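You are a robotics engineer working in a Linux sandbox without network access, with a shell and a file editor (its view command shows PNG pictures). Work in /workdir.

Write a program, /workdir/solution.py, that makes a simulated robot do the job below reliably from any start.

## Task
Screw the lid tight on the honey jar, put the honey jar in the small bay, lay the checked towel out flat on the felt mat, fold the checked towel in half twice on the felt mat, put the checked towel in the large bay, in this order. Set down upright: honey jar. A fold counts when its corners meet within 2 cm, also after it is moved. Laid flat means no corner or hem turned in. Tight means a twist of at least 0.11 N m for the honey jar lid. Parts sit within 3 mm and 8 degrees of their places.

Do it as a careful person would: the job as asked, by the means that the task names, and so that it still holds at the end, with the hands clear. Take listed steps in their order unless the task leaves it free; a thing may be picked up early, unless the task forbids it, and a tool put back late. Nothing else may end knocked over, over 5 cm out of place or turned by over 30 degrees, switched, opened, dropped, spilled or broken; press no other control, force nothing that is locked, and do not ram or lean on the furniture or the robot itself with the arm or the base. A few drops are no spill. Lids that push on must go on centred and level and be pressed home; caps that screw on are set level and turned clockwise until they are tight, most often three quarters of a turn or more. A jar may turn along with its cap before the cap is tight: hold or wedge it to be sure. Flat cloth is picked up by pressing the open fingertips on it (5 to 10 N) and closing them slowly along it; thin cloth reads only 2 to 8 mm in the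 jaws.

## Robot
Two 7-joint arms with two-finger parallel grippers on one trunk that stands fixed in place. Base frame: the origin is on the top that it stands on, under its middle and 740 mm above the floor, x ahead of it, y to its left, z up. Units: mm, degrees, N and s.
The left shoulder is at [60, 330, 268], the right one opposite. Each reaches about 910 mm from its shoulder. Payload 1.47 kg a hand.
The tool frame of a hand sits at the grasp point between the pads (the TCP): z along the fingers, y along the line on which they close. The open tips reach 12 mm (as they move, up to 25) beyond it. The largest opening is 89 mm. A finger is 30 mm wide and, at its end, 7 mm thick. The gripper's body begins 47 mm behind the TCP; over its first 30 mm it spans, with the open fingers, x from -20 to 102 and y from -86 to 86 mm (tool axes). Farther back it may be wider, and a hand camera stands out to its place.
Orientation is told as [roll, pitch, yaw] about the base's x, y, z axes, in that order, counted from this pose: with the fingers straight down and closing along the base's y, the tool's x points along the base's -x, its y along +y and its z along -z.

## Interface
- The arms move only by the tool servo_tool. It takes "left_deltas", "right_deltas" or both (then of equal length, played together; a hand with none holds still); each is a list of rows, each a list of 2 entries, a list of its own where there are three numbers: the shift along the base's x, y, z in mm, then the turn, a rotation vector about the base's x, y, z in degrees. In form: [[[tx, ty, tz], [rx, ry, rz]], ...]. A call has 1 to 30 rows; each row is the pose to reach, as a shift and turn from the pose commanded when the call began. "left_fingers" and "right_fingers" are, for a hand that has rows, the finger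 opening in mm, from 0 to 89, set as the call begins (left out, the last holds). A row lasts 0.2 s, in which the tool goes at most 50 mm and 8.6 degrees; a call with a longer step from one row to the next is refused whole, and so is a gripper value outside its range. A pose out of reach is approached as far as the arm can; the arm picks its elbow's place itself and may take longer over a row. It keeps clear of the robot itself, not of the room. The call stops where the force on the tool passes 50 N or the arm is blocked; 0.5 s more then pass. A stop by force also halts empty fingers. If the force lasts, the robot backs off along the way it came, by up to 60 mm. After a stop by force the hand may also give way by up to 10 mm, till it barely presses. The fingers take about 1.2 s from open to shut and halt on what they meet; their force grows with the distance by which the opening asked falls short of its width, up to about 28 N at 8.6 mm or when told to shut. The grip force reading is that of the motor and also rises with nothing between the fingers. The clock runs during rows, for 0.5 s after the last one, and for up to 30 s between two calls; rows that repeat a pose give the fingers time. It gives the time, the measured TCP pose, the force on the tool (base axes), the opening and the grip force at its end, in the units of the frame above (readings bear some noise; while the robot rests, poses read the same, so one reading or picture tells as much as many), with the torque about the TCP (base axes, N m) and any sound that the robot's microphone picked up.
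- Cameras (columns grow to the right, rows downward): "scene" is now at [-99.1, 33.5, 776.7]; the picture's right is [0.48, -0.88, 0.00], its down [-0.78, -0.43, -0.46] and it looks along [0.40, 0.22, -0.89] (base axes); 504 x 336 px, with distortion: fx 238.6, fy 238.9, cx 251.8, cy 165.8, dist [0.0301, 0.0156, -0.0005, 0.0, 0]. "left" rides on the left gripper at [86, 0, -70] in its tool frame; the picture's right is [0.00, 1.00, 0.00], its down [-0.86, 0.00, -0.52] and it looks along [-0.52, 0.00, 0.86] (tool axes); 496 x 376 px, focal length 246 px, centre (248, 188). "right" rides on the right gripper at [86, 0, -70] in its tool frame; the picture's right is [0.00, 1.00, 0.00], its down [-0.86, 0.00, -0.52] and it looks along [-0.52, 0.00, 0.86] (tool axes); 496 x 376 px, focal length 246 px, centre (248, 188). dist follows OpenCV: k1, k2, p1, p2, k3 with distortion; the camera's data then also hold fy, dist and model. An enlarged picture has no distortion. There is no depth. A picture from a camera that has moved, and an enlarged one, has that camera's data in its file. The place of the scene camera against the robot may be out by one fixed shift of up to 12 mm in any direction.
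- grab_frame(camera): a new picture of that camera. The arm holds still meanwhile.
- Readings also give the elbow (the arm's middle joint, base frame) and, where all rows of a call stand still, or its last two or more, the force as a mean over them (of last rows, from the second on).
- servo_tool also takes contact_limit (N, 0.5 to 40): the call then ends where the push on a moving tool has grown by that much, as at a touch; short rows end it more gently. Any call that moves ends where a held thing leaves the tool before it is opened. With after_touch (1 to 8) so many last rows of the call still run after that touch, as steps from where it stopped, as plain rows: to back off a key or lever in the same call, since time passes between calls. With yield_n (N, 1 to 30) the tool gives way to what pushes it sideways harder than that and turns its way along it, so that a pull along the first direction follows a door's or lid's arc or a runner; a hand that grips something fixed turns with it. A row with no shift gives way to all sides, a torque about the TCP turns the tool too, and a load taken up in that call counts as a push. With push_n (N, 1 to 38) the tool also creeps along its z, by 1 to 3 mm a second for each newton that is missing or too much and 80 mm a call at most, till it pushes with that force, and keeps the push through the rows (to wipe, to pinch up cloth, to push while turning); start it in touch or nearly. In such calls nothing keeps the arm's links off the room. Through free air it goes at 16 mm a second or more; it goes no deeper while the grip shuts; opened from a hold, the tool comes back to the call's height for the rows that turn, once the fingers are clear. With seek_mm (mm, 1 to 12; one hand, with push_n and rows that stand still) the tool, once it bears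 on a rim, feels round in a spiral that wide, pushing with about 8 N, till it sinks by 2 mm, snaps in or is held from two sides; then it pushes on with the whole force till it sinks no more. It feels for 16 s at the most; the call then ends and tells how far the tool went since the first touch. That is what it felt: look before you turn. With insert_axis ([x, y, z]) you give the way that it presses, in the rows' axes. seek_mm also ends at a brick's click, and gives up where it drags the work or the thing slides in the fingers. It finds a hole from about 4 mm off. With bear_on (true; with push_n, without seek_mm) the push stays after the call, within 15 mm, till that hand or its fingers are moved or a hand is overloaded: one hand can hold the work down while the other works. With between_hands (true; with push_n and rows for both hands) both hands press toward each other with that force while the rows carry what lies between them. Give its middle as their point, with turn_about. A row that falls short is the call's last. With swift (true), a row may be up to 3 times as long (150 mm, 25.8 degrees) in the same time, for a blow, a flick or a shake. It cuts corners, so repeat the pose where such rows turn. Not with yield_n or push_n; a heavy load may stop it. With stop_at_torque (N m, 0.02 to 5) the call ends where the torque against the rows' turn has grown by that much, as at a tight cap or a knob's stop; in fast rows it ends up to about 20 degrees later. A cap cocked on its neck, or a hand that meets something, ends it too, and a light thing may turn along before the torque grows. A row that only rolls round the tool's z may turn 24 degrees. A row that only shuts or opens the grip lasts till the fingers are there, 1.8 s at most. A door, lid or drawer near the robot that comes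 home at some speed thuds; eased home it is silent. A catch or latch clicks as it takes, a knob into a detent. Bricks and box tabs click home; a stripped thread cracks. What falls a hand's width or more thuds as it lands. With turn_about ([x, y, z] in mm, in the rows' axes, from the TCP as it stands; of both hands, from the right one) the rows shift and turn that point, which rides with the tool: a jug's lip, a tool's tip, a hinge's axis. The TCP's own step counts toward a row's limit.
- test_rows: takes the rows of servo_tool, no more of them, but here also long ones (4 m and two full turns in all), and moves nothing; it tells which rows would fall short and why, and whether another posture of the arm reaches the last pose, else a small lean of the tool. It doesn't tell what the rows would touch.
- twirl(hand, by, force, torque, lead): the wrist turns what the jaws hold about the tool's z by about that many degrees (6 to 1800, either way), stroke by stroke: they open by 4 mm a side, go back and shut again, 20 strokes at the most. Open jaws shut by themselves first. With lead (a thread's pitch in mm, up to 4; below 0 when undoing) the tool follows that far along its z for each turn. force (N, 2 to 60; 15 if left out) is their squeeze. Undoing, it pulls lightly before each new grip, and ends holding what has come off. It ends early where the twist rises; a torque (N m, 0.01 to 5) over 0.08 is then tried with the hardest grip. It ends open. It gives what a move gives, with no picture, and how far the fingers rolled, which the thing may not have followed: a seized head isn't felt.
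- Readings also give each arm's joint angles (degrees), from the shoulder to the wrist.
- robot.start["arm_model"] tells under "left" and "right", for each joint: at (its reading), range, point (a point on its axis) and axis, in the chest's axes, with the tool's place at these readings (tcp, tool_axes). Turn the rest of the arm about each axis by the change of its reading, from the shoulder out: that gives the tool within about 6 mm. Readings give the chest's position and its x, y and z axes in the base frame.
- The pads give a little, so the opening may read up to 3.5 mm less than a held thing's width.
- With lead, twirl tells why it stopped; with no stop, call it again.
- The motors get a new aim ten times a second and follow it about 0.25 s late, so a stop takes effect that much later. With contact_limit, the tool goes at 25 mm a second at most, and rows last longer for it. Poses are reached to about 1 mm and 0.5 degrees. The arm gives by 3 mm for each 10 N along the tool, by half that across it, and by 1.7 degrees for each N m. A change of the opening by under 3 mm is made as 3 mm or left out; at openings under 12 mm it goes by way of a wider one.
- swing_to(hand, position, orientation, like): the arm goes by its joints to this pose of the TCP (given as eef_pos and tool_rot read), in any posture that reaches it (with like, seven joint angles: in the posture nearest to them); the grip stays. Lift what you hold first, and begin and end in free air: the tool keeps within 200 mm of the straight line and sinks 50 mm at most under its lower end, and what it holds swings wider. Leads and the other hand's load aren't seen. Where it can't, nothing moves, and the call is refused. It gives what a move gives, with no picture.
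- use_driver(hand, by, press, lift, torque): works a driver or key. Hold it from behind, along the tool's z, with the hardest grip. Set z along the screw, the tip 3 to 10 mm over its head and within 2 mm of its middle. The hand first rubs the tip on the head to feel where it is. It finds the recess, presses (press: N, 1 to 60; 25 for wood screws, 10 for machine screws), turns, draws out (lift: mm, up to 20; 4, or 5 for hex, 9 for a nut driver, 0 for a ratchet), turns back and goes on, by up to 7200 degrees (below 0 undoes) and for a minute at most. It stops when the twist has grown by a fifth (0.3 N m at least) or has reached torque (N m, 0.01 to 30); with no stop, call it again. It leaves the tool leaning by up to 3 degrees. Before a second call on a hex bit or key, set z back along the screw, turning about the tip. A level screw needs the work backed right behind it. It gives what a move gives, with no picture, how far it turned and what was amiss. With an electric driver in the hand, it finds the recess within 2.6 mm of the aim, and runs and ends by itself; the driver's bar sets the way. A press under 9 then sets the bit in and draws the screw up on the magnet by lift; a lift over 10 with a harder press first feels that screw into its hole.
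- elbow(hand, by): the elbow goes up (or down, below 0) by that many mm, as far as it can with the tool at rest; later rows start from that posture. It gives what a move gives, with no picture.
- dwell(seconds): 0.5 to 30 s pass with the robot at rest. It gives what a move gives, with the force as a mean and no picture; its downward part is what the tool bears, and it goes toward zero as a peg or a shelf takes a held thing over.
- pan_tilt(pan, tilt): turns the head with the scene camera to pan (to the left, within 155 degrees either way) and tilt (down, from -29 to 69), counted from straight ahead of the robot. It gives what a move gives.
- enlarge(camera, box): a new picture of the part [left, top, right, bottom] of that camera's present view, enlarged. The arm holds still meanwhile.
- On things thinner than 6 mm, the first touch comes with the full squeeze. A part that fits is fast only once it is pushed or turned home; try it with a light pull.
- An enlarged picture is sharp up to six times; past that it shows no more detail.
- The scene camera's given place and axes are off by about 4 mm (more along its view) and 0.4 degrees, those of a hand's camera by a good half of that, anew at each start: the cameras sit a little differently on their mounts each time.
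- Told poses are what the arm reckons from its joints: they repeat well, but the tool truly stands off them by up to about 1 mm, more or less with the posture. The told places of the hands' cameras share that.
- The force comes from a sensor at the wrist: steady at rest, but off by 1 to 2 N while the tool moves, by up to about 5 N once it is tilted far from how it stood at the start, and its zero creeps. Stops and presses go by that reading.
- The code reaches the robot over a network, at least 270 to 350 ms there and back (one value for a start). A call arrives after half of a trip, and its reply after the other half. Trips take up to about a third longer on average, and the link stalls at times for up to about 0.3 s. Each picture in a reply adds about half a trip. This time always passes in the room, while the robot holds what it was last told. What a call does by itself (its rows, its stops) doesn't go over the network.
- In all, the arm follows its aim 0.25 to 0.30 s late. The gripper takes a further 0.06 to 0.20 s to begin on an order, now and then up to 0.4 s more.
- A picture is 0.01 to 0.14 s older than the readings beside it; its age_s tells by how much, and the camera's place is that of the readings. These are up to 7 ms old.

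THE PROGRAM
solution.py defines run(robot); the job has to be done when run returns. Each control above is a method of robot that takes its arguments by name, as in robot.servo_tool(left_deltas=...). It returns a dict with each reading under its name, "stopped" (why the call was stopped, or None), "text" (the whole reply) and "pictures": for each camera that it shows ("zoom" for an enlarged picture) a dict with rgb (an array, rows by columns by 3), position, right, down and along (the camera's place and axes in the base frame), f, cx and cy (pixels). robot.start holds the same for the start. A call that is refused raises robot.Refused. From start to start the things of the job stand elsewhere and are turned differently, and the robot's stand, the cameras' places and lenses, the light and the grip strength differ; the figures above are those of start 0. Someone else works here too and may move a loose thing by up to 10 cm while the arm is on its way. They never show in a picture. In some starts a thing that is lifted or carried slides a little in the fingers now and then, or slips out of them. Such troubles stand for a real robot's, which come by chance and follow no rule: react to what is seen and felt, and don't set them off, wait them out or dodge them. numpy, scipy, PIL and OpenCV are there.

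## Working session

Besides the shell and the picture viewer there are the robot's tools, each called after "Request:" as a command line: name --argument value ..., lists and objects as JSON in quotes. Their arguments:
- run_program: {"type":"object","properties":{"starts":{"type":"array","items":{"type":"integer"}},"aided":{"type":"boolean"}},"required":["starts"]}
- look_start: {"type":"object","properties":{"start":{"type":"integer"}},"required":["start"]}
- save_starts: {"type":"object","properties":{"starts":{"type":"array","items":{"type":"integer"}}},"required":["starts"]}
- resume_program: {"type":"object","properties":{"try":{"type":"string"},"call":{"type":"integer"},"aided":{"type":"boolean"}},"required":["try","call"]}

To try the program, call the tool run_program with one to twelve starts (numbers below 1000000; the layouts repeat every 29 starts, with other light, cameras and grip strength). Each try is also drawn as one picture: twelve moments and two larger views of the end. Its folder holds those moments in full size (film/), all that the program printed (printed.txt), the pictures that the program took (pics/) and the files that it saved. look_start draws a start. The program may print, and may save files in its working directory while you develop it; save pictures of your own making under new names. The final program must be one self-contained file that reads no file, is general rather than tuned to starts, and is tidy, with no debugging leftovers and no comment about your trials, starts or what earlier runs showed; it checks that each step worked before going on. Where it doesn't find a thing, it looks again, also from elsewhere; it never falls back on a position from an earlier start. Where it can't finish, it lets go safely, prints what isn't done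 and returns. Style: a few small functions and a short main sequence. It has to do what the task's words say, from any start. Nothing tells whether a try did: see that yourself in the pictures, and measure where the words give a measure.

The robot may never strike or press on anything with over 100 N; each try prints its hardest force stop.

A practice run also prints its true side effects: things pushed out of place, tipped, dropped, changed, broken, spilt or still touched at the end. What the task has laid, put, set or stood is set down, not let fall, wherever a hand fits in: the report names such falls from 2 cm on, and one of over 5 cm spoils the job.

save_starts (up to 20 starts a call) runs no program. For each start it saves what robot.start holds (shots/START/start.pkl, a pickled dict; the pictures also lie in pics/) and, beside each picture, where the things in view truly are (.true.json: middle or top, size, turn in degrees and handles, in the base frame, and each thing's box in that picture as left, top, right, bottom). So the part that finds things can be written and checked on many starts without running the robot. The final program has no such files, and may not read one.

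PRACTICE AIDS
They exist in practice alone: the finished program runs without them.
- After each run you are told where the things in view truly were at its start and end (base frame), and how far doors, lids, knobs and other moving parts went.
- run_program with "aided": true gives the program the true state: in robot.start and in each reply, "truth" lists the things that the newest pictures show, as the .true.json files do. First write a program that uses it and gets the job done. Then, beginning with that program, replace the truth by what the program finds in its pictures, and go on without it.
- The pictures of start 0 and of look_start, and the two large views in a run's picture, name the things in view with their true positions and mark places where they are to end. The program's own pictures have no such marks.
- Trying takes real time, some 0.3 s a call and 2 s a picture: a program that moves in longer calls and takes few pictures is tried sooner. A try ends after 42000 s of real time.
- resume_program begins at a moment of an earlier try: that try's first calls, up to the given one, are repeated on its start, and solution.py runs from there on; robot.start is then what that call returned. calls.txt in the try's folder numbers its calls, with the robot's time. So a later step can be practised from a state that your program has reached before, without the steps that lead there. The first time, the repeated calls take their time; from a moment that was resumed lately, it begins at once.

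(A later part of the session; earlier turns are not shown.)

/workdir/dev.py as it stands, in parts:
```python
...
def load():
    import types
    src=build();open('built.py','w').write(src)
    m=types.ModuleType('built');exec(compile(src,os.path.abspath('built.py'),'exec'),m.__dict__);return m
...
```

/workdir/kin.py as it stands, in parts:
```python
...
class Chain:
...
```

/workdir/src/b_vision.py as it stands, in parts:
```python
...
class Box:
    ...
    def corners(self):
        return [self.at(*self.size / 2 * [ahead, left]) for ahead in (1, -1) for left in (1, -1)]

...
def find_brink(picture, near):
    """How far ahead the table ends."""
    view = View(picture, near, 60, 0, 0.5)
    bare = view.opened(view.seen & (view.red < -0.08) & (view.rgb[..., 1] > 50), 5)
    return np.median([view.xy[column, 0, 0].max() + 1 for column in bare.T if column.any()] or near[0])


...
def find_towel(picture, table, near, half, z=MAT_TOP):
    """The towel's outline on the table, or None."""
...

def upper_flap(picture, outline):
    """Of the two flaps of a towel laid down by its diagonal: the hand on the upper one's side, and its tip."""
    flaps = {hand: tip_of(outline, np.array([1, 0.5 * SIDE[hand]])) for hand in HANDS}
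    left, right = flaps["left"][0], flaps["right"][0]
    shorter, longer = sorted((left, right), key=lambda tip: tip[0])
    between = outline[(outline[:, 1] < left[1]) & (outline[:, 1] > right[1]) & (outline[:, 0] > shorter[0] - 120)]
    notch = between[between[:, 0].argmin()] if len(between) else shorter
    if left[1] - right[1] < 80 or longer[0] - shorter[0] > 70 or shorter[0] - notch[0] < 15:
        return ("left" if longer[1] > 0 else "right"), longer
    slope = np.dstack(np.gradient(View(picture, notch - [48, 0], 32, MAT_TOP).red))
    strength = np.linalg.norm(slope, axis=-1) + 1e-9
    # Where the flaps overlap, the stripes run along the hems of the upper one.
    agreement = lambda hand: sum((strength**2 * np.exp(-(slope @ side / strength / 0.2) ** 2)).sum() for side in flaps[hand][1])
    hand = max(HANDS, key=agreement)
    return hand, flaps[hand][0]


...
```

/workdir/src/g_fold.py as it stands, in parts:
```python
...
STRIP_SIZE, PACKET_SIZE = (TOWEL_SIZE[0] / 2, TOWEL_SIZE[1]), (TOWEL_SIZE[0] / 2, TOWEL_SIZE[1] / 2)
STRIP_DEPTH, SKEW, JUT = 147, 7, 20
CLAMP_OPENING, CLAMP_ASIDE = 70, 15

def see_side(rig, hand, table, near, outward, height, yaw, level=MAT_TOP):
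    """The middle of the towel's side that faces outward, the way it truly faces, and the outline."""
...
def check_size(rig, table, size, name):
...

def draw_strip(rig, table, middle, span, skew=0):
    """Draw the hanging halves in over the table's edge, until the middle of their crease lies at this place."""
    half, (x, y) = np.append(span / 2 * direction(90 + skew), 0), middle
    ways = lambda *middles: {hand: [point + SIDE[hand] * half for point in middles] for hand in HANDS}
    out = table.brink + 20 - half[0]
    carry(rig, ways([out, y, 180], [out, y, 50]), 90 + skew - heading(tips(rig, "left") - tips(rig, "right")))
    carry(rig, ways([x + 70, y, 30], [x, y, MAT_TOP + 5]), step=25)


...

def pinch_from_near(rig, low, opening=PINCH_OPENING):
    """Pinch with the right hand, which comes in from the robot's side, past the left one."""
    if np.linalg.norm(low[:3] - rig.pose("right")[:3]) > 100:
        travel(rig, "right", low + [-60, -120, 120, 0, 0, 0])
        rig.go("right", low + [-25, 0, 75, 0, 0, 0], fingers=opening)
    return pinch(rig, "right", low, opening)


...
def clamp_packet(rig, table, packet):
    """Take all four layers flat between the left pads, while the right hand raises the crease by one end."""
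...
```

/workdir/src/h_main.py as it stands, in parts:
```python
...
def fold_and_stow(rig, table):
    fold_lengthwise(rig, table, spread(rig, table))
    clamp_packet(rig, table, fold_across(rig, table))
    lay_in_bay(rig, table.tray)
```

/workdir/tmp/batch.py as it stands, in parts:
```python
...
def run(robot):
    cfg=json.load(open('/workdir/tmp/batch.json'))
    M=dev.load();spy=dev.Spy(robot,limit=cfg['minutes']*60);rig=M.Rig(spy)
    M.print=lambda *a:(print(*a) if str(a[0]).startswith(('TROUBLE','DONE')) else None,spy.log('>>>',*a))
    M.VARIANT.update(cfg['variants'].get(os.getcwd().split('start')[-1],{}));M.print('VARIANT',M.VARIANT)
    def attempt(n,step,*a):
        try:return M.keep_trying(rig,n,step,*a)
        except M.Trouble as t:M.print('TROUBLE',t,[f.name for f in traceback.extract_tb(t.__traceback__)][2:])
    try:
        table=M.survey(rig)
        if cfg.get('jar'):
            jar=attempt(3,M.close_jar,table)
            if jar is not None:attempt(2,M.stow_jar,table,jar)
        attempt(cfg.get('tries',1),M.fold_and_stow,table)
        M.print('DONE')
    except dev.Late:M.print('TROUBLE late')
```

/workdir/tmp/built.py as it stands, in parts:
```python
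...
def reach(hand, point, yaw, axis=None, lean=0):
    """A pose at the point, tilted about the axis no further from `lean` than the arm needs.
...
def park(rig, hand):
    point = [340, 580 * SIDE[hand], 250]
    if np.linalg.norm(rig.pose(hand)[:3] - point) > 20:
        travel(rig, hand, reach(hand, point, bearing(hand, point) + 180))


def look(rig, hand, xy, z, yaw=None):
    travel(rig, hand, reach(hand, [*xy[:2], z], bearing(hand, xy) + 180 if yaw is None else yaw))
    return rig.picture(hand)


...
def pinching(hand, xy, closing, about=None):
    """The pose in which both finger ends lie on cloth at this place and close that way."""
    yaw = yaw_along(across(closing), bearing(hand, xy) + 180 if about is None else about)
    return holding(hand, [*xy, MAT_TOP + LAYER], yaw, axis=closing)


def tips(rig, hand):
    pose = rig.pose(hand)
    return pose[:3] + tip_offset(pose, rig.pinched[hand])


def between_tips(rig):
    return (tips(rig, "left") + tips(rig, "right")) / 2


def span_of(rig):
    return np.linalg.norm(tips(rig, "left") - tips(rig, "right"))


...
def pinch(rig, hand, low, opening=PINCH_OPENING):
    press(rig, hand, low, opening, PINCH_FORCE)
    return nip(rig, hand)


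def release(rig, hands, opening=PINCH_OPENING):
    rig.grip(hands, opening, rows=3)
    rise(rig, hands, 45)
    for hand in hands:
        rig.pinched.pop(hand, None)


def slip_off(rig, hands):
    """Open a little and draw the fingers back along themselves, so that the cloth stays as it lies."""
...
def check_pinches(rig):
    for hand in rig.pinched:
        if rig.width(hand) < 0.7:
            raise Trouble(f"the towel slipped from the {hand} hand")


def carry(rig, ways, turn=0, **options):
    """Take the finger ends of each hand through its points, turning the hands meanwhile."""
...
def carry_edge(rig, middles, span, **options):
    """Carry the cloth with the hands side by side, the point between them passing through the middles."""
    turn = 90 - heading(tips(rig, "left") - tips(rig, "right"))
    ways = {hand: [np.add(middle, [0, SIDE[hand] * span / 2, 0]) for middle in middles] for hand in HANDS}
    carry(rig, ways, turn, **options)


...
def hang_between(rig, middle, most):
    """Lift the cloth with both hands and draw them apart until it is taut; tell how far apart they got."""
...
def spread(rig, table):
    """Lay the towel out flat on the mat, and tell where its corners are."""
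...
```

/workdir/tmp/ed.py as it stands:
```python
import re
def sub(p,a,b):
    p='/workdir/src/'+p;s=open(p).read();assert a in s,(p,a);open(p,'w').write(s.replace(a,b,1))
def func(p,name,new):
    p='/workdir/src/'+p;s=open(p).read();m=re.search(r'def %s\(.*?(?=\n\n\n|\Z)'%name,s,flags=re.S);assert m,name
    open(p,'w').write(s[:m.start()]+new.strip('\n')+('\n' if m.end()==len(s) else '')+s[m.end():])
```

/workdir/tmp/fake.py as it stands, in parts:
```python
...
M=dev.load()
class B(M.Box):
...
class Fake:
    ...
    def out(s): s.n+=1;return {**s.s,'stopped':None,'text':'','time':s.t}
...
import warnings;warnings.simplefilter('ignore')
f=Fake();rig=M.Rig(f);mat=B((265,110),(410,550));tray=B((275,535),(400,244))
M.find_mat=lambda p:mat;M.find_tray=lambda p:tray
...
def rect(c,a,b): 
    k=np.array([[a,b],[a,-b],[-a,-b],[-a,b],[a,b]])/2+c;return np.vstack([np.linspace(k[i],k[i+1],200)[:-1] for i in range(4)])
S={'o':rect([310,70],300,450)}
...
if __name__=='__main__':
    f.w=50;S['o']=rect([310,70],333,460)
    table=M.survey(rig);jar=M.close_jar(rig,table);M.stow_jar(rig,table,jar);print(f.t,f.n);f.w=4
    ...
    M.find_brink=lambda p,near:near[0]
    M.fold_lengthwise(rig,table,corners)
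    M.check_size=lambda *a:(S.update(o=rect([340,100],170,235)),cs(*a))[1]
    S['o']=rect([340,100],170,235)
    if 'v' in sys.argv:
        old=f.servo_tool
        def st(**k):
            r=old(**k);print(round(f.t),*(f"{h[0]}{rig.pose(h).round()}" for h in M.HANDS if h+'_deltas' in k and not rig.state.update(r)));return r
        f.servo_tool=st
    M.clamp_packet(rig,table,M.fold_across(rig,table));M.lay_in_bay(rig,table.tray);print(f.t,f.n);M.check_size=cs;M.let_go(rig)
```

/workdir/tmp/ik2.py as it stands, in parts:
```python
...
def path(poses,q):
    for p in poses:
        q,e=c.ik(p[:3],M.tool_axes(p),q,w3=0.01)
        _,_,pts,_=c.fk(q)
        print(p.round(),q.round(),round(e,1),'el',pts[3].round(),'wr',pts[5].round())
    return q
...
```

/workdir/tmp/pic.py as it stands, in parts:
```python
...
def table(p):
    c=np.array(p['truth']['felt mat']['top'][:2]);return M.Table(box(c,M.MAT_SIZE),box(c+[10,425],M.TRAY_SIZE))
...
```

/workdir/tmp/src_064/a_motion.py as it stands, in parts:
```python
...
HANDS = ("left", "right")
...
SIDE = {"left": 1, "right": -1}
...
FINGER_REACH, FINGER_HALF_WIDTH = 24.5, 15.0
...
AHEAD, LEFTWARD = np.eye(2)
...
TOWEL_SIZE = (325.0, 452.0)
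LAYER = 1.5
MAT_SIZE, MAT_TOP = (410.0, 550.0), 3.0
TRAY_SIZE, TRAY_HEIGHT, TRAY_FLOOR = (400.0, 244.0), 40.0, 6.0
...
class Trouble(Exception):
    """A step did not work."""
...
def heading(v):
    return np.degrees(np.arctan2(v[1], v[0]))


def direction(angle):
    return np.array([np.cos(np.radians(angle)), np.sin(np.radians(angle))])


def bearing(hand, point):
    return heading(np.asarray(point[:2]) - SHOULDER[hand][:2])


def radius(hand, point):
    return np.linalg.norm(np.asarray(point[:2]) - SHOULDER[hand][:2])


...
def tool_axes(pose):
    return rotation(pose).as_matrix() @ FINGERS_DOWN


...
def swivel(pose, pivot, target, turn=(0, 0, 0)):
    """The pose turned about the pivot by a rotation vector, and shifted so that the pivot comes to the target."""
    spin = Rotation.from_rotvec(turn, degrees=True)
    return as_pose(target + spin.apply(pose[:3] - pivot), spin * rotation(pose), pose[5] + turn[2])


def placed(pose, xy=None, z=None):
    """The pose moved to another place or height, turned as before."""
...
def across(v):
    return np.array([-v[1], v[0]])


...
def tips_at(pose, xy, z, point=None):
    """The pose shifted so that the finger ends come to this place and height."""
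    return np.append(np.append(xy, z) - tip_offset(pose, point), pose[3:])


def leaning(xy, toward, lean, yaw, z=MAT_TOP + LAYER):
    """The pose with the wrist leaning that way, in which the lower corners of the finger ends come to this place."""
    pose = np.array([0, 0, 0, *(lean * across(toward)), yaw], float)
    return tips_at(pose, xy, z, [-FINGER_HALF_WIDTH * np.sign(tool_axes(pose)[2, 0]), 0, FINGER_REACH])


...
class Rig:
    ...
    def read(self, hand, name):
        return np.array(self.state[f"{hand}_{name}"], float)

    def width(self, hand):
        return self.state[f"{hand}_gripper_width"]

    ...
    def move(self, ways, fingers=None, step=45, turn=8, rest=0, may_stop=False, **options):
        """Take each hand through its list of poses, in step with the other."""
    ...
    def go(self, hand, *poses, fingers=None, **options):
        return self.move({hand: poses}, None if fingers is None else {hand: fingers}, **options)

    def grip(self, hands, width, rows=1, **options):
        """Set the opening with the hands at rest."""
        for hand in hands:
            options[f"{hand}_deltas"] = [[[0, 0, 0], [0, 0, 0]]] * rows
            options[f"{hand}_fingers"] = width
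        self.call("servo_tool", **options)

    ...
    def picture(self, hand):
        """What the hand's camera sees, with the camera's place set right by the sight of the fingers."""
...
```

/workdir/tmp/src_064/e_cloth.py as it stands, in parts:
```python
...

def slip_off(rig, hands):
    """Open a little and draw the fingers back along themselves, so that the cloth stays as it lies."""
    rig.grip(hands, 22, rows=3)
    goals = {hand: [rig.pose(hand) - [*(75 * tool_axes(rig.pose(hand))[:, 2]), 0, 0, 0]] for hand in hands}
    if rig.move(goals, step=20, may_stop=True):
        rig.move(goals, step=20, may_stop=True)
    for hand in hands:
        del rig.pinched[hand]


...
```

```bash
cd /workdir; cp -r src tmp/src_065; grep -h -A12 '"candle"' shots/*/pics/*scene.true.json shots/*/*.true.json 2>/dev/null | head -5; python3 - <<'E'
import json,glob
seen=set()
for f in sorted(glob.glob('/workdir/runs/06[45]_start*/my/0[0-9]*_left.json')):
    t=json.load(open(f))['truth'];k=f.split('/')[3]
    if 'candle' in t and k not in seen:
        seen.add(k);print(k,t['felt mat']['top'],t['candle'].get('centre'),t['candle'].get('size'),[n for n in t])
E
python3 - <<'E'
s=open('/workdir/src/g_fold.py').read()
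a=s.index('def draw_strip');b=s.index('def pinch_from_near')
new='''def draw_strip(rig, table, crease, span, skew=0):
    """Draw the hanging halves in over the table's edge, until the left end of their crease lies at this place."""
    outward, first = direction(-skew), skew * VARIANT.get("first", 1)
    ways = lambda skew, *stages: {hand: [[*(xy - (hand == "right") * span * direction(90 - skew)), z] for xy, z in stages] for hand in HANDS}
    beyond = crease + outward * (table.brink + 20 + span * np.sin(np.radians(first)) - crease[0]) / outward[0]
    carry(rig, ways(first, (beyond, 180), (beyond, 50)), 90 - first - heading(tips(rig, "left") - tips(rig, "right")))
    carry(rig, ways(skew, (crease + 70 * outward, 30), (crease, MAT_TOP + 5)), first - skew, step=25)


def fold_lengthwise(rig, table, corners):
    """Lift the towel by the middles of its short sides, so that the halves hang together, and lay it down again."""
    near = [table.brink, corners[1, 1][1]]
    table.brink = find_brink(look(rig, "left", np.subtract(near, [100, 0]), CLEAR_HEIGHT, 180), near)
    print("brink", table.brink)
    for hand in HANDS:
        middle, yaw = (corners[1, SIDE[hand]] + corners[-1, SIDE[hand]]) / 2, 180 + 90 * SIDE[hand]
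        middle, outward, _ = see_side(rig, hand, table, middle, SIDE[hand] * LEFTWARD, 160, yaw)
        if not pinch(rig, hand, pinching(hand, middle - PAD_INSET * outward, across(outward), yaw)):
            raise Trouble("the towel's side could not be pinched")
    x, y, _ = between_tips(rig)
    span = hang_between(rig, [x, y, 180], span_of(rig) + 8) - 3
    if VARIANT.get("twice", 0):
        draw_strip(rig, table, np.array([table.edge - 200, y + span / 2]), span)
        carry_edge(rig, [[table.edge - 140, y, 180]], span)
    corner = np.array([table.brink + VARIANT.get("jut", JUT), min(table.mat.centre[1] + 165, 345)])
    draw_strip(rig, table, corner - STRIP_DEPTH * OUTWARD - PAD_INSET * ALONG, span, SKEW)
    ends = {hand: tips(rig, hand)[:2] for hand in HANDS}
    release(rig, HANDS, VARIANT.get("loose", 24))
    return ends


def see_corner(picture, table, end, side):
    """The strip's corners at one end, given that end of its crease."""
    due = end + STRIP_DEPTH * OUTWARD + side * PAD_INSET * ALONG
    outline = find_towel(picture, table, due - 40 * (OUTWARD + side * ALONG), 130, MAT_TOP + 2)
    seen = None if outline is None else corner_near(outline[outline[:, 0] < table.brink - 6], due, OUTWARD, side * ALONG)
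    print("corner", side, due, seen)
    return due if seen is None else seen


def edgewise(point, tilt, turn):
    """The pose of the left hand that points to the right, camera outward, with the inner corner of its fingers here."""
    pose = np.array([0, 0, 0, *(tilt * direction(180 - turn)), 180 - turn])
    return pose + np.append(point - tool_axes(pose) @ [-FINGER_HALF_WIDTH, 0, FINGER_REACH], [0, 0, 0])


def clamp_corners(rig, table, corner):
    """Take the jutting corners flat between the left pads."""
    beside = lambda out, back, z: edgewise([table.brink + out, corner[1] - VARIANT.get("deep", CORNER_DEPTH) + back, z], 75, 12)
    rig.go("left", beside(45, 15, 90), beside(40, 15, 0), fingers=60)
    rig.go("left", beside(3, 0, 0), contact_limit=3, may_stop=True)
    rig.picture("left")
    rig.grip(["left"], 0)
    pose = rig.pose("left")
    rig.pinched["left"] = np.array([(np.append(corner, 0) - pose[:3]) @ tool_axes(pose)[:, 0], 0, FINGER_REACH])
    print("corners", corner, rig.width("left"), rig.pinched["left"])


def take_pleat(rig, end):
    """Close the right hand on the pleat that stands where the left one held the crease."""
    lean = np.clip((radius("right", end) - 660) / 4.5, 20, 40)
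    low = leaning(end - 8 * ALONG, -ALONG, lean, 180 + heading(ALONG), VARIANT.get("pleat", 8))
    rig.go("right", rig.pose("right") + [0, 0, 40, 0, 0, 0], placed(low, z=low[2] + 60), fingers=VARIANT.get("wide", 34), turn=8.5)
    rig.picture("right")
    rig.go("right", low, step=20)
    rig.grip(["right"], 0)
    rig.pinched["right"] = TIP_MIDDLE
    print("pleat", rig.width("right"))


def fold_across(rig, table, ends):
    """Carry the strip's left end over to its right end."""
    near = ends["left"] + STRIP_DEPTH * OUTWARD
    corner = see_corner(look(rig, "left", near - [60, 0], CLEAR_HEIGHT + 20, 180), table, ends["left"], 1)
    clamp_corners(rig, table, corner)
    take_pleat(rig, ends["left"])
    check_pinches(rig)
    poses, starts = {hand: rig.pose(hand) for hand in HANDS}, {hand: tips(rig, hand)[:2] for hand in HANDS}
    depth = (corner - starts["left"]) @ ALONG
    goals = {"left": ends["right"] + STRIP_DEPTH * OUTWARD + (depth - PAD_INSET) * ALONG, "right": ends["right"]}

    def pose_at(hand, share, z, turn):
        turned = swivel(poses[hand], poses[hand][:3], poses[hand][:3], [*(turn * (hand == "left") * OUTWARD), 0])
        return tips_at(turned, starts[hand] + share * (goals[hand] - starts[hand]), z, rig.pinched[hand])

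    def carry_end(*stages):
        rig.move({hand: [pose_at(hand, *stage) for stage in stages] for hand in HANDS}, step=22, turn=6)
        check_pinches(rig)

    apex = VARIANT.get("apex", 175)
    carry_end((0.04, 50, 5), (0.25, 0.8 * apex, 40), (0.5, apex, 65), (0.75, 0.75 * apex, 70))
    goals["left"] = see_corner(dict(rig.picture("left"), fingers=[]), table, ends["right"], -1) + depth * ALONG
    carry_end((0.92, 60, 80), (1, 20, 90))
    slip_off(rig, ["right"])
    rig.go("right", rig.pose("right") + [-30, -150, 50, 0, 0, 0])
    park(rig, "right")
    rig.go("left", pose_at("left", 1, 10, VARIANT.get("flip", 115)), step=10, turn=4)
    rig.picture("left")
    slip_off(rig, ["left"])
    packet = check_size(rig, table, PACKET_SIZE, "second")
    look(rig, "left", goals["left"] + [-20, 20], 130, 180)
    return packet


'''
s=s[:a]+new+s[b:]
s=s.replace("STRIP_DEPTH, SKEW, JUT = 147, 7, 20\n","STRIP_DEPTH, SKEW, JUT, CORNER_DEPTH = 147, 21, 25, 20\nOUTWARD, ALONG = direction(-SKEW), direction(90 - SKEW)\n")
open('/workdir/src/g_fold.py','w').write(s)
s=open('/workdir/src/b_vision.py').read()
s=s.replace('''def upper_flap(''','''def corner_near(outline, due, *normals):
    """Where the two sides meet that face these ways and are due to meet at this place, or None."""
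    local, lines = (outline - due) @ np.transpose(normals), []
    for off, along in (local.T, local.T[::-1]):
        side = (np.abs(off) < 22) & (along < -30) & (along > -130)
        if side.sum() < 30:
            return None
        lines.append(np.polyfit(along[side], off[side], 1))
    (first, a), (second, b) = lines
    return due + (np.linalg.solve([[1, -first], [-second, 1]], [a, b]) - RIM) @ np.array(normals)


def upper_flap(''')
open('/workdir/src/b_vision.py','w').write(s)
s=open('/workdir/src/a_motion.py').read()
s=s.replace("LAYER = 1.5\n","LAYER, RIM = 1.5, 2.5\n")
open('/workdir/src/a_motion.py','w').write(s)
s=open('/workdir/src/h_main.py').read()
s=s.replace('''    fold_lengthwise(rig, table, spread(rig, table))
    clamp_packet(rig, table, fold_across(rig, table))''','''    ends = fold_lengthwise(rig, table, spread(rig, table))
    clamp_packet(rig, table, fold_across(rig, table, ends))''')
open('/workdir/src/h_main.py','w').write(s)
s=open('/workdir/tmp/fake.py').read()
s=s.replace("    M.fold_lengthwise(rig,table,corners)\n","").replace("M.fold_across(rig,table))","M.fold_across(rig,table,M.fold_lengthwise(rig,table,corners)))")
s=s.replace("    M.check_size=lambda *a:(S.update(o=rect([340,100],170,235)),cs(*a))[1]\n    S['o']=rect([340,100],170,235)\n","    M.check_size=lambda *a:(S.update(o=rect([340,100],170,235)),cs(*a))[1]\n")
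s=s.replace("mat=B((265,110),(410,550));tray=B((275,535),(400,244))","MAT=np.array(eval(os.environ.get('MAT','265,110')));mat=B(MAT,(410,550));tray=B(MAT+[10,425],(400,244))").replace("rect([310,70],333,460)","rect(MAT+[45,-40],333,460)")
s=s.replace('''            r=old(**k);print(round(f.t),*(f"{h[0]}{rig.pose(h).round()}" for h in M.HANDS if h+'_deltas' in k and not rig.state.update(r)));return r''','''            r=old(**k);rig.state.update(r);out=[]
            for h in M.HANDS:
                if h+'_deltas' in k:
                    p=rig.pose(h);a=M.bearing(h,p);q,e=CH[h].ik(p[:3],M.tool_axes(p),Q.get(h,np.array([-M.SIDE[h]*a,0,0,130,0,60,M.SIDE[h]*(p[5]-a-180)])),w3=.01);Q[h]=q;PT[h]=np.vstack([CH[h].fk(q)[2][[3,5,6]],p[:3]])
                    out.append(f"{h[0]}{p.round().astype(int)}q{q.round().astype(int)}e{e:.0f}")
            line=lambda P:np.vstack([np.linspace(P[i],P[i+1],12) for i in range(3)])
            d=np.linalg.norm(line(PT['left'])[:24,None]-line(PT['right'])[None],axis=-1).min() if len(PT)==2 else 0
            print(round(f.t),*out,'d%.0f'%d);return r''').replace("        old=f.servo_tool\n","        old=f.servo_tool;import kin;CH={h:kin.Chain(f.start,h) for h in M.HANDS};Q={};PT={}\n")
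open('/workdir/tmp/fake.py','w').write(s)
E
cd /workdir; MAT=315,160 python3 tmp/fake.py v | sed -n '7,62p' | tr -s ' '
```

```text
064_start32 [315.0, 160.0, 3.0] [-85.0, -410.0, 35.0] [50.0, 50.0, 70.0] ['honey jar', 'honey jar lid', 'small bay', 'checked towel', 'felt mat', 'gift tray', 'large bay', 'candle']
064_start33 [315.0, 160.0, 3.0] [-105.0, -340.0, 50.0] [50.0, 50.0, 100.0] ['honey jar', 'honey jar lid', 'small bay', 'checked towel', 'felt mat', 'large bay', 'gift tray', 'candle']
064_start36 [265.0, 110.0, 3.0] [-135.0, -460.0, 35.0] [50.0, 50.0, 70.0] ['honey jar', 'honey jar lid', 'small bay', 'checked towel', 'felt mat', 'gift tray', 'large bay', 'candle']
064_start37 [265.0, 110.0, 3.0] [-135.0, -460.0, 35.0] [50.0, 50.0, 70.0] ['honey jar', 'honey jar lid', 'small bay', 'checked towel', 'felt mat', 'large bay', 'gift tray', 'candle']
064_start38 [315.0, 160.0, 3.0] [-105.0, -340.0, 50.0] [50.0, 50.0, 100.0] ['honey jar', 'honey jar lid', 'small bay', 'checked towel', 'felt mat', 'large bay', 'gift tray', 'candle']
064_start39 [265.0, 110.0, 3.0] [-155.0, -390.0, 50.0] [50.0, 50.0, 100.0] ['honey jar', 'honey jar lid', 'small bay', 'checked towel', 'felt mat', 'large bay', 'gift tray', 'candle']
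064_start42 [265.0, 110.0, 3.0] [-135.0, -460.0, 35.0] [50.0, 50.0, 70.0] ['honey jar', 'honey jar lid', 'small bay', 'checked towel', 'felt mat', 'gift tray', 'large bay', 'candle']
064_start43 [315.0, 160.0, 3.0] [-105.0, -340.0, 50.0] [50.0, 50.0, 100.0] ['honey jar', 'honey jar lid', 'small bay', 'checked towel', 'felt mat', 'large bay', 'gift tray', 'candle']
064_start44 [315.0, 160.0, 3.0] [-85.0, -410.0, 35.0] [50.0, 50.0, 70.0] ['honey jar', 'honey jar lid', 'small bay', 'checked towel', 'felt mat', 'large bay', 'gift tray', 'candle']
064_start46 [265.0, 110.0, 3.0] [-135.0, -460.0, 35.0] [50.0, 50.0, 70.0] ['honey jar', 'honey jar lid', 'small bay', 'checked towel', 'felt mat', 'gift tray', 'large bay', 'candle']
064_start47 [315.0, 160.0, 3.0] [-105.0, -340.0, 50.0] [50.0, 50.0, 100.0] ['honey jar', 'honey jar lid', 'small bay', 'checked towel', 'felt mat', 'large bay', 'gift tray', 'candle']
065_start30 [265.0, 110.0, 3.0] [-135.0, -460.0, 35.0] [50.0, 50.0, 70.0] ['honey jar', 'honey jar lid', 'small bay', 'checked towel', 'felt mat', 'large bay', 'gift tray', 'candle']
065_start32 [315.0, 160.0, 3.0] [-85.0, -410.0, 35.0] [50.0, 50.0, 70.0] ['honey jar', 'honey jar lid', 'small bay', 'checked towel', 'felt mat', 'gift tray', 'large bay', 'candle']
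065_start36 [265.0, 110.0, 3.0] [-135.0, -460.0, 35.0] [50.0, 50.0, 70.0] ['honey jar', 'honey jar lid', 'small bay', 'checked towel', 'felt mat', 'gift tray', 'large bay', 'candle']
065_start39 [265.0, 110.0, 3.0] [-135.0, -460.0, 35.0] [50.0, 50.0, 70.0] ['honey jar', 'honey jar lid', 'small bay', 'checked towel', 'felt mat', 'large bay', 'gift tray', 'candle']
065_start43 [315.0, 160.0, 3.0] [-85.0, -410.0, 35.0] [50.0, 50.0, 70.0] ['honey jar', 'honey jar lid', 'small bay', 'checked towel', 'felt mat', 'large bay', 'gift tray', 'candle']
065_start46 [265.0, 110.0, 3.0] [-155.0, -390.0, 50.0] [50.0, 50.0, 100.0] ['honey jar', 'honey jar lid', 'small bay', 'checked towel', 'felt mat', 'gift tray', 'large bay', 'candle']
065_start47 [315.0, 160.0, 3.0] [-105.0, -340.0, 50.0] [50.0, 50.0, 100.0] ['honey jar', 'honey jar lid', 'small bay', 'checked towel', 'felt mat', 'large bay', 'gift tray', 'candle']
065_start49 [315.0, 110.0, 3.0] [-105.0, -390.0, 50.0] [50.0, 50.0, 100.0] ['honey jar', 'honey jar lid', 'small bay', 'checked towel', 'felt mat', 'large bay', 'gift tray', 'candle']
065_start51 [315.0, 260.0, 3.0] [-105.0, -240.0, 50.0] [50.0, 50.0, 100.0] ['honey jar', 'honey jar lid', 'small bay', 'checked towel', 'large bay', 'gift tray', 'felt mat', 'candle']
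241.2
brink 575.0
side [array([193.5, 350. ]), array([526.5, 350. ])]
250 l[360 338 104 0 0 270]q[ -2 -21 0 161 0 41 88]e0 d0
251 l[360 338 29 0 0 270]q[ -2 -5 0 164 0 22 88]e0 d0
252 l[360 338 29 0 0 270]q[ -2 -5 0 164 0 22 88]e0 d0
254 l[360 338 29 0 0 270]q[ -2 -5 0 164 0 22 88]e0 d0
255 l[360 338 43 0 0 270]q[ -2 -9 0 163 0 26 88]e0 d0
side [array([ 526.5, -110. ]), array([ 193.5, -110. ])]
260 r[360 -98 104 0 0 90]q[ 38 -5 0 146 0 40 128]e0 d436
261 r[360 -98 29 0 0 90]q[ 38 7 0 148 0 25 128]e0 d436
263 r[360 -98 29 0 0 90]q[ 38 7 0 148 0 25 128]e0 d436
264 r[360 -98 29 0 0 90]q[ 38 7 0 148 0 25 128]e0 d436
265 r[360 -98 43 0 0 90]q[ 38 4 0 148 0 28 128]e0 d436
267 l[360 332 204 0 0 270]q[ 0 -33 0 151 0 62 90]e0 r[360 -92 204 0 0 90]q[ 38 -15 0 137 0 58 128]e0 d424
268 l[360 342 204 0 0 270]q[ -2 -33 0 151 0 62 88]e0 r[ 360 -102 204 0 0 90]q[ 37 -16 0 138 0 59 127]e0 d444
span 444.0
272 l[753 253 75 0 -1 249]q[ 6 56 0 58 0 65 75]e0 r[ 595 -158 74 0 0 69]q[ 18 28 -1 105 0 46 129]e0 d435
276 l[458 366 32 0 0 249]q[ -5 9 0 144 0 27 64]e0 r[300 -45 32 0 0 69]q[ 49 5 0 149 0 26 161]e0 d424
277 l[458 366 32 0 0 249]q[ -5 9 0 144 0 27 64]e0 r[300 -45 32 0 0 69]q[ 49 5 0 149 0 26 161]e0 d424
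278 l[458 366 78 0 0 249]q[ -5 2 0 143 0 35 64]e0 r[300 -45 78 0 0 69]q[ 49 -3 0 148 0 34 161]e0 d424
280 l[458 366 140 0 0 249]q[ -5 -6 0 139 0 47 64]e0 d440
284 l[536 314 160 0 0 180]q[ 2 6 0 122 0 52 2]e0 d430
corner 1 [600. 325.] None
288 l[635 340 6 -73 16 168]q[-24 80 3 47 53 106 -46]e0 d497
289 l[598 325 6 -73 16 168]q[-24 69 3 68 52 100 -54]e0 d502
290 l[598 325 6 -73 16 168]q[-24 69 3 68 52 100 -54]e0 d502
corners [600. 325.] 4 [ 2.4 0. 24.5]
295 r[456 359 97 30 -11 249]q[ 56 56 6 67 2 26 -13]e0 d187
297 r[456 359 37 30 -11 249]q[ 56 62 6 66 2 21 -14]e0 d203
298 r[456 359 37 30 -11 249]q[ 56 62 6 66 2 21 -14]e0 d203
pleat 4
304 l[475 14 158 -8 -6 162]q[ 32 8 4 122 3 40 16]e0 r[336 47 160 30 -11 249]q[ 51 -7 5 149 43 10 -53]e0 d154
corner -1 [ 433.4 -109.1] None
306 l[434 -91 46 11 -14 160]q[ 51 32 3 105 -27 47 53]e0 r[296 -57 49 30 -11 249]q[ 49 -1 5 155 122 9 -135]e0 d128
308 r[296 -57 49 30 -11 249]q[ 49 -1 5 155 122 9 -135]e0 d128
309 r[282 -94 113 30 -11 249]q[ 45 -29 7 173 69 13 -81]e0 d128
311 r[ 252 -244 163 30 -11 249]q[ -38 -84 26 179 56 94 -107]e0 d195
316 r[ 340 -580 250 0 0 138]q[-72 -22 27 132 10 67 -9]e0 d413
318 l[431 -99 31 34 -23 158]q[ 60 49 3 83 -39 75 60]e0 d371
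319 l[431 -99 31 34 -23 158]q[ 60 49 3 83 -39 75 60]e0 d371
321 l[ 403 -140 87 34 -23 158]q[ 65 49 3 73 -36 85 57]e0 d305
322 l[ 377 -178 140 34 -23 158]q[ 69 52 3 58 -34 96 54]e0 d235
327 l[455 120 410 0 0 180]q[27 -4 1 91 0 93 28]e0 d526
second [340. 100.] [170. 235.] 1.0000001298620513
side [array([255. , 217.5]), array([425. , 217.5])]
336 l[355 275 134 -52 0 180]q[-21 -9 -1 153 50 71 -55]e0 d595
341 r[244 210 108 0 -22 360]q[-91 -58 162 53 173 -67 82]e0 d147
342 r[269 210 108 0 -22 360]q[-95 -60 163 49 173 -67 79]e0 d139
344 r[269 210 33 0 -22 360]q[-94 -65 163 52 173 -59 82]e0 d188
345 r[269 210 33 0 -22 360]q[-94 -65 163 52 173 -59 82]e0 d188
347 r[269 210 33 0 -22 360]q[-94 -65 163 52 173 -59 82]e0 d188
348 r[269 210 47 0 -22 360]q[-94 -64 163 52 173 -61 82]e0 d178
349 r[269 200 93 0 -22 360]q[-94 -57 163 57 172 -63 81]e0 d156
351 l[355 235 57 -52 0 180]q[-11 5 -1 155 64 59 -66]e0 d126
353 l[355 173 50 -52 0 180]q[ 1 5 0 156 77 54 -66]e0 d95
```

```bash
cd /workdir; python3 - <<'E'
import sys;sys.path.insert(0,'tmp')
from ed import *
sub('g_fold.py','''        turned = swivel(poses[hand], poses[hand][:3], poses[hand][:3], [*(turn * (hand == "left") * OUTWARD), 0])''','''        turn = turn if hand == "left" else min(2 * share, 1) * (12 - np.linalg.norm(poses[hand][3:5]))
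        turned = swivel(poses[hand], poses[hand][:3], poses[hand][:3], [*(turn * OUTWARD), 0])''')
sub('g_fold.py','(0.25, 0.8 * apex, 40), (0.5, apex, 65), (0.75, 0.75 * apex, 70))','(0.25, 0.8 * apex, 35), (0.5, apex, 55), (0.75, 0.75 * apex, 55))')
sub('g_fold.py','carry_end((0.92, 60, 80), (1, 20, 90))','carry_end((0.92, 60, 55), (1, 20, 55))')
sub('g_fold.py','''    rig.go("right", rig.pose("right") + [-30, -150, 50, 0, 0, 0])
    park(rig, "right")
    rig.go("left", pose_at''','''    rig.go("right", rig.pose("right") * [1, 1, 1, 0, 0, 1] + [0, -200, 50, 0, 0, 0])
    park(rig, "right")
    rig.go("left", pose_at''')
E
for m in 315,160 215,110 265,210; do MAT=$m python3 tmp/fake.py v | sed -n '/^span 44[0-9]/,/^second/p' | tail -26| tr -s ' '; done
```

```text
277 l[458 366 32 0 0 249]q[ -5 9 0 144 0 27 64]e0 r[300 -45 32 0 0 69]q[ 49 5 0 149 0 26 161]e0 d424
278 l[458 366 78 0 0 249]q[ -5 2 0 143 0 35 64]e0 r[300 -45 78 0 0 69]q[ 49 -3 0 148 0 34 161]e0 d424
280 l[458 366 140 0 0 249]q[ -5 -6 0 139 0 47 64]e0 d440
284 l[536 314 160 0 0 180]q[ 2 6 0 122 0 52 2]e0 d430
corner 1 [600. 325.] None
288 l[635 340 6 -73 16 168]q[-24 80 3 47 53 106 -46]e0 d497
289 l[598 325 6 -73 16 168]q[-24 69 3 68 52 100 -54]e0 d502
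290 l[598 325 6 -73 16 168]q[-24 69 3 68 52 100 -54]e0 d502
corners [600. 325.] 4 [ 2.4 0. 24.5]
295 r[456 359 97 30 -11 249]q[ 56 56 6 67 2 26 -13]e0 d187
297 r[456 359 37 30 -11 249]q[ 56 62 6 66 2 21 -14]e0 d203
298 r[456 359 37 30 -11 249]q[ 56 62 6 66 2 21 -14]e0 d203
pleat 4
304 l[477 20 156 -22 -1 163]q[ 27 8 4 125 28 38 -6]e0 r[339 54 158 11 -4 249]q[ 47 -1 6 134 6 36 -20]e0 d134
corner -1 [ 433.4 -109.1] None
306 l[439 -77 45 -22 -1 163]q[ 41 25 5 121 36 21 -5]e0 r[299 -50 47 11 -4 249]q[ 45 -1 6 159 19 12 -37]e0 d141
308 r[299 -50 47 11 -4 249]q[ 45 -1 6 159 19 12 -37]e0 d141
309 r[293 -65 120 11 -4 249]q[ 42 -19 6 159 13 29 -32]e0 d139
311 r[ 293 -265 170 0 0 249]q[ 12 -46 4 164 3 62 -56]e0 d281
316 r[ 340 -580 250 0 0 138]q[-44 -19 2 132 1 67 -1]e0 d514
320 l[431 -99 31 34 -23 158]q[ 61 49 2 83 -38 75 60]e0 d403
321 l[431 -99 31 34 -23 158]q[ 61 49 2 83 -38 75 60]e0 d403
323 l[ 403 -140 87 34 -23 158]q[ 66 49 2 73 -35 85 57]e0 d329
324 l[ 377 -178 140 34 -23 158]q[ 70 52 2 58 -33 96 54]e0 d259
329 l[455 120 410 0 0 180]q[28 -4 0 91 0 93 28]e0 d571
second [340. 100.] [170. 235.] 1.0000001298620513
274 l[362 325 32 0 0 249]q[ 1 -6 0 163 0 23 70]e0 r[200 -95 32 0 0 74]q[ 58 -11 1 169 0 23 165]e0 d440
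275 l[362 325 78 0 0 249]q[ 1 -16 0 162 0 34 70]e0 r[200 -95 78 0 0 74]q[ 58 -23 1 167 1 35 165]e0 d440
277 l[362 325 140 0 0 249]q[ 1 -26 0 157 0 49 70]e0 d452
281 l[436 264 160 0 0 180]q[ 10 -12 0 141 0 50 10]e0 d435
corner 1 [500. 275.] None
285 l[535 290 6 -73 16 168]q[-22 57 2 92 53 92 -63]e0 d561
286 l[498 275 6 -73 16 168]q[-22 51 2 102 54 89 -67]e0 d561
287 l[498 275 6 -73 16 168]q[-22 51 2 102 54 89 -67]e0 d561
corners [500. 275.] 4 [ 2.4 0. 24.5]
292 r[358 314 96 19 -7 249]q[61 42 5 85 -3 32 -2]e0 d203
294 r[358 314 36 19 -7 249]q[61 48 5 86 -4 26 -2]e0 d199
295 r[358 314 36 19 -7 249]q[61 48 5 86 -4 26 -2]e0 d199
pleat 4
300 l[377 -30 156 -22 -1 163]q[ 41 -1 4 136 28 31 5]e0 r[239 4 158 11 -4 249]q[ 57 -20 4 153 5 35 -12]e0 d140
corner -1 [ 333.4 -159.1] None
303 l[ 339 -127 45 -22 -1 163]q[ 54 22 5 128 37 13 6]e0 r[ 199 -100 47 11 -4 249]q[ 58 -22 4 179 15 11 -22]e0 d146
304 r[ 199 -100 47 11 -4 249]q[ 58 -22 4 179 15 11 -22]e0 d146
306 r[ 193 -115 120 11 -4 249]q[ 54 -49 4 178 8 40 -18]e0 d146
308 r[ 193 -315 170 0 0 249]q[ 6 -84 0 176 0 88 -63]e0 d281
312 r[ 340 -580 250 0 0 138]q[-40 -19 -1 132 0 67 0]e0 d466
316 l[ 331 -149 31 34 -23 158]q[ 72 51 2 79 -33 81 66]e0 d343
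318 l[ 331 -149 31 34 -23 158]q[ 72 51 2 79 -33 81 66]e0 d343
320 l[ 303 -190 87 34 -23 158]q[ 76 53 2 65 -30 93 63]e0 d270
321 l[ 277 -228 140 34 -23 158]q[ 80 63 2 38 -30 109 57]e0 d202
325 l[355 70 410 0 0 180]q[ 42 -14 0 102 0 92 41]e0 d497
second [340. 100.] [170. 235.] 1.0000001298620513
277 l[408 386 32 0 0 249]q[ -9 2 0 153 0 25 60]e0 r[250 -25 32 0 0 73]q[ 58 3 0 152 0 25 165]e0 d419
278 l[408 386 78 0 0 249]q[ -9 -6 0 152 0 34 60]e0 r[250 -25 78 0 0 73]q[ 58 -5 0 151 0 34 165]e0 d418
279 l[408 386 140 0 0 249]q[ -9 -15 0 148 0 47 60]e0 d436
284 l[486 334 160 0 0 180]q[ -1 -3 0 133 0 51 -1]e0 d426
corner 1 [550. 345.] None
287 l[585 360 6 -73 16 168]q[-27 69 3 66 50 102 -55]e0 d502
288 l[548 345 6 -73 16 168]q[-27 62 3 81 49 98 -60]e0 d505
290 l[548 345 6 -73 16 168]q[-27 62 3 81 49 98 -60]e0 d505
corners [550. 345.] 4 [ 2.4 0. 24.5]
295 r[406 380 97 28 -11 249]q[60 55 6 68 -2 27 -5]e0 d192
297 r[406 380 37 28 -11 249]q[60 61 5 67 -3 22 -5]e0 d203
298 r[406 380 37 28 -11 249]q[60 61 5 67 -3 22 -5]e0 d203
pleat 4
303 l[427 40 156 -22 -1 163]q[ 28 -2 5 136 30 36 -7]e0 r[289 74 158 11 -4 249]q[ 55 -3 5 136 4 35 -12]e0 d134
corner -1 [383.4 -89.1] None
306 l[389 -57 45 -22 -1 163]q[ 44 19 6 132 43 17 -9]e0 r[249 -30 47 11 -4 249]q[ 54 -4 5 162 14 10 -23]e0 d139
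307 r[249 -30 47 11 -4 249]q[ 54 -4 5 162 14 10 -23]e0 d139
309 r[243 -45 120 11 -4 249]q[ 52 -23 5 163 9 29 -20]e0 d136
311 r[ 243 -245 170 0 0 249]q[ 22 -58 3 169 3 69 -47]e0 d281
315 r[ 340 -580 250 0 0 138]q[-43 -19 1 132 0 67 0]e0 d507
319 l[381 -79 31 34 -23 158]q[ 64 42 3 95 -38 72 65]e0 d396
321 l[381 -79 31 34 -23 158]q[ 64 42 3 95 -38 72 65]e0 d396
322 l[ 353 -120 87 34 -23 158]q[ 68 41 3 86 -34 82 63]e0 d323
324 l[ 327 -158 140 34 -23 158]q[ 72 43 3 74 -32 93 60]e0 d253
328 l[405 170 410 0 0 180]q[ 25 -17 0 104 0 93 25]e0 d589
second [340. 100.] [170. 235.] 1.0000001298620513
```

```bash
cd /workdir; python3 - <<'E'
import sys,json;sys.path.insert(0,'tmp')
from ed import *
sub('g_fold.py','''    rig.go("right", rig.pose("right") * [1, 1, 1, 0, 0, 1] + [0, -200, 50, 0, 0, 0])
    park(rig, "right")''','''    rig.go("right", np.array([300, -330, 170, 0, 0, 230]))
    park(rig, "right")''')
sub('g_fold.py','''    slip_off(rig, ["left"])
    packet =''','''    slip_off(rig, ["left"], 35)
    rig.go("left", reach("left", [*goals["left"], CLEAR_HEIGHT], 180))
    rig.picture("left")
    packet =''')
sub('g_fold.py','''    look(rig, "left", goals["left"] + [-20, 20], 130, 180)
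''','')
sub('e_cloth.py','def slip_off(rig, hands):','def slip_off(rig, hands, by=75):')
sub('e_cloth.py','[*(75 * tool_axes','[*(by * tool_axes')
S=[30,32,36,39,43,46,47,49,51,50,52,31]
V={}
for i,s in enumerate(S):
    V[s]=dict(first=[1,0.5,0][i%3],jut=[22,27][i%2],deep=[16,23][i//2%2],apex=[160,190][i//3%2],flip=[105,120][i//6],pleat=[6,9][(i+1)//2%2],turn=[90,-90][(i//4)%2])
json.dump(dict(minutes=64,variants=V),open('tmp/batch.json','w'))
E
MAT=215,110 python3 tmp/fake.py | tail -3
```

```text
clamp 4
laid
383.1000000000004 194
```

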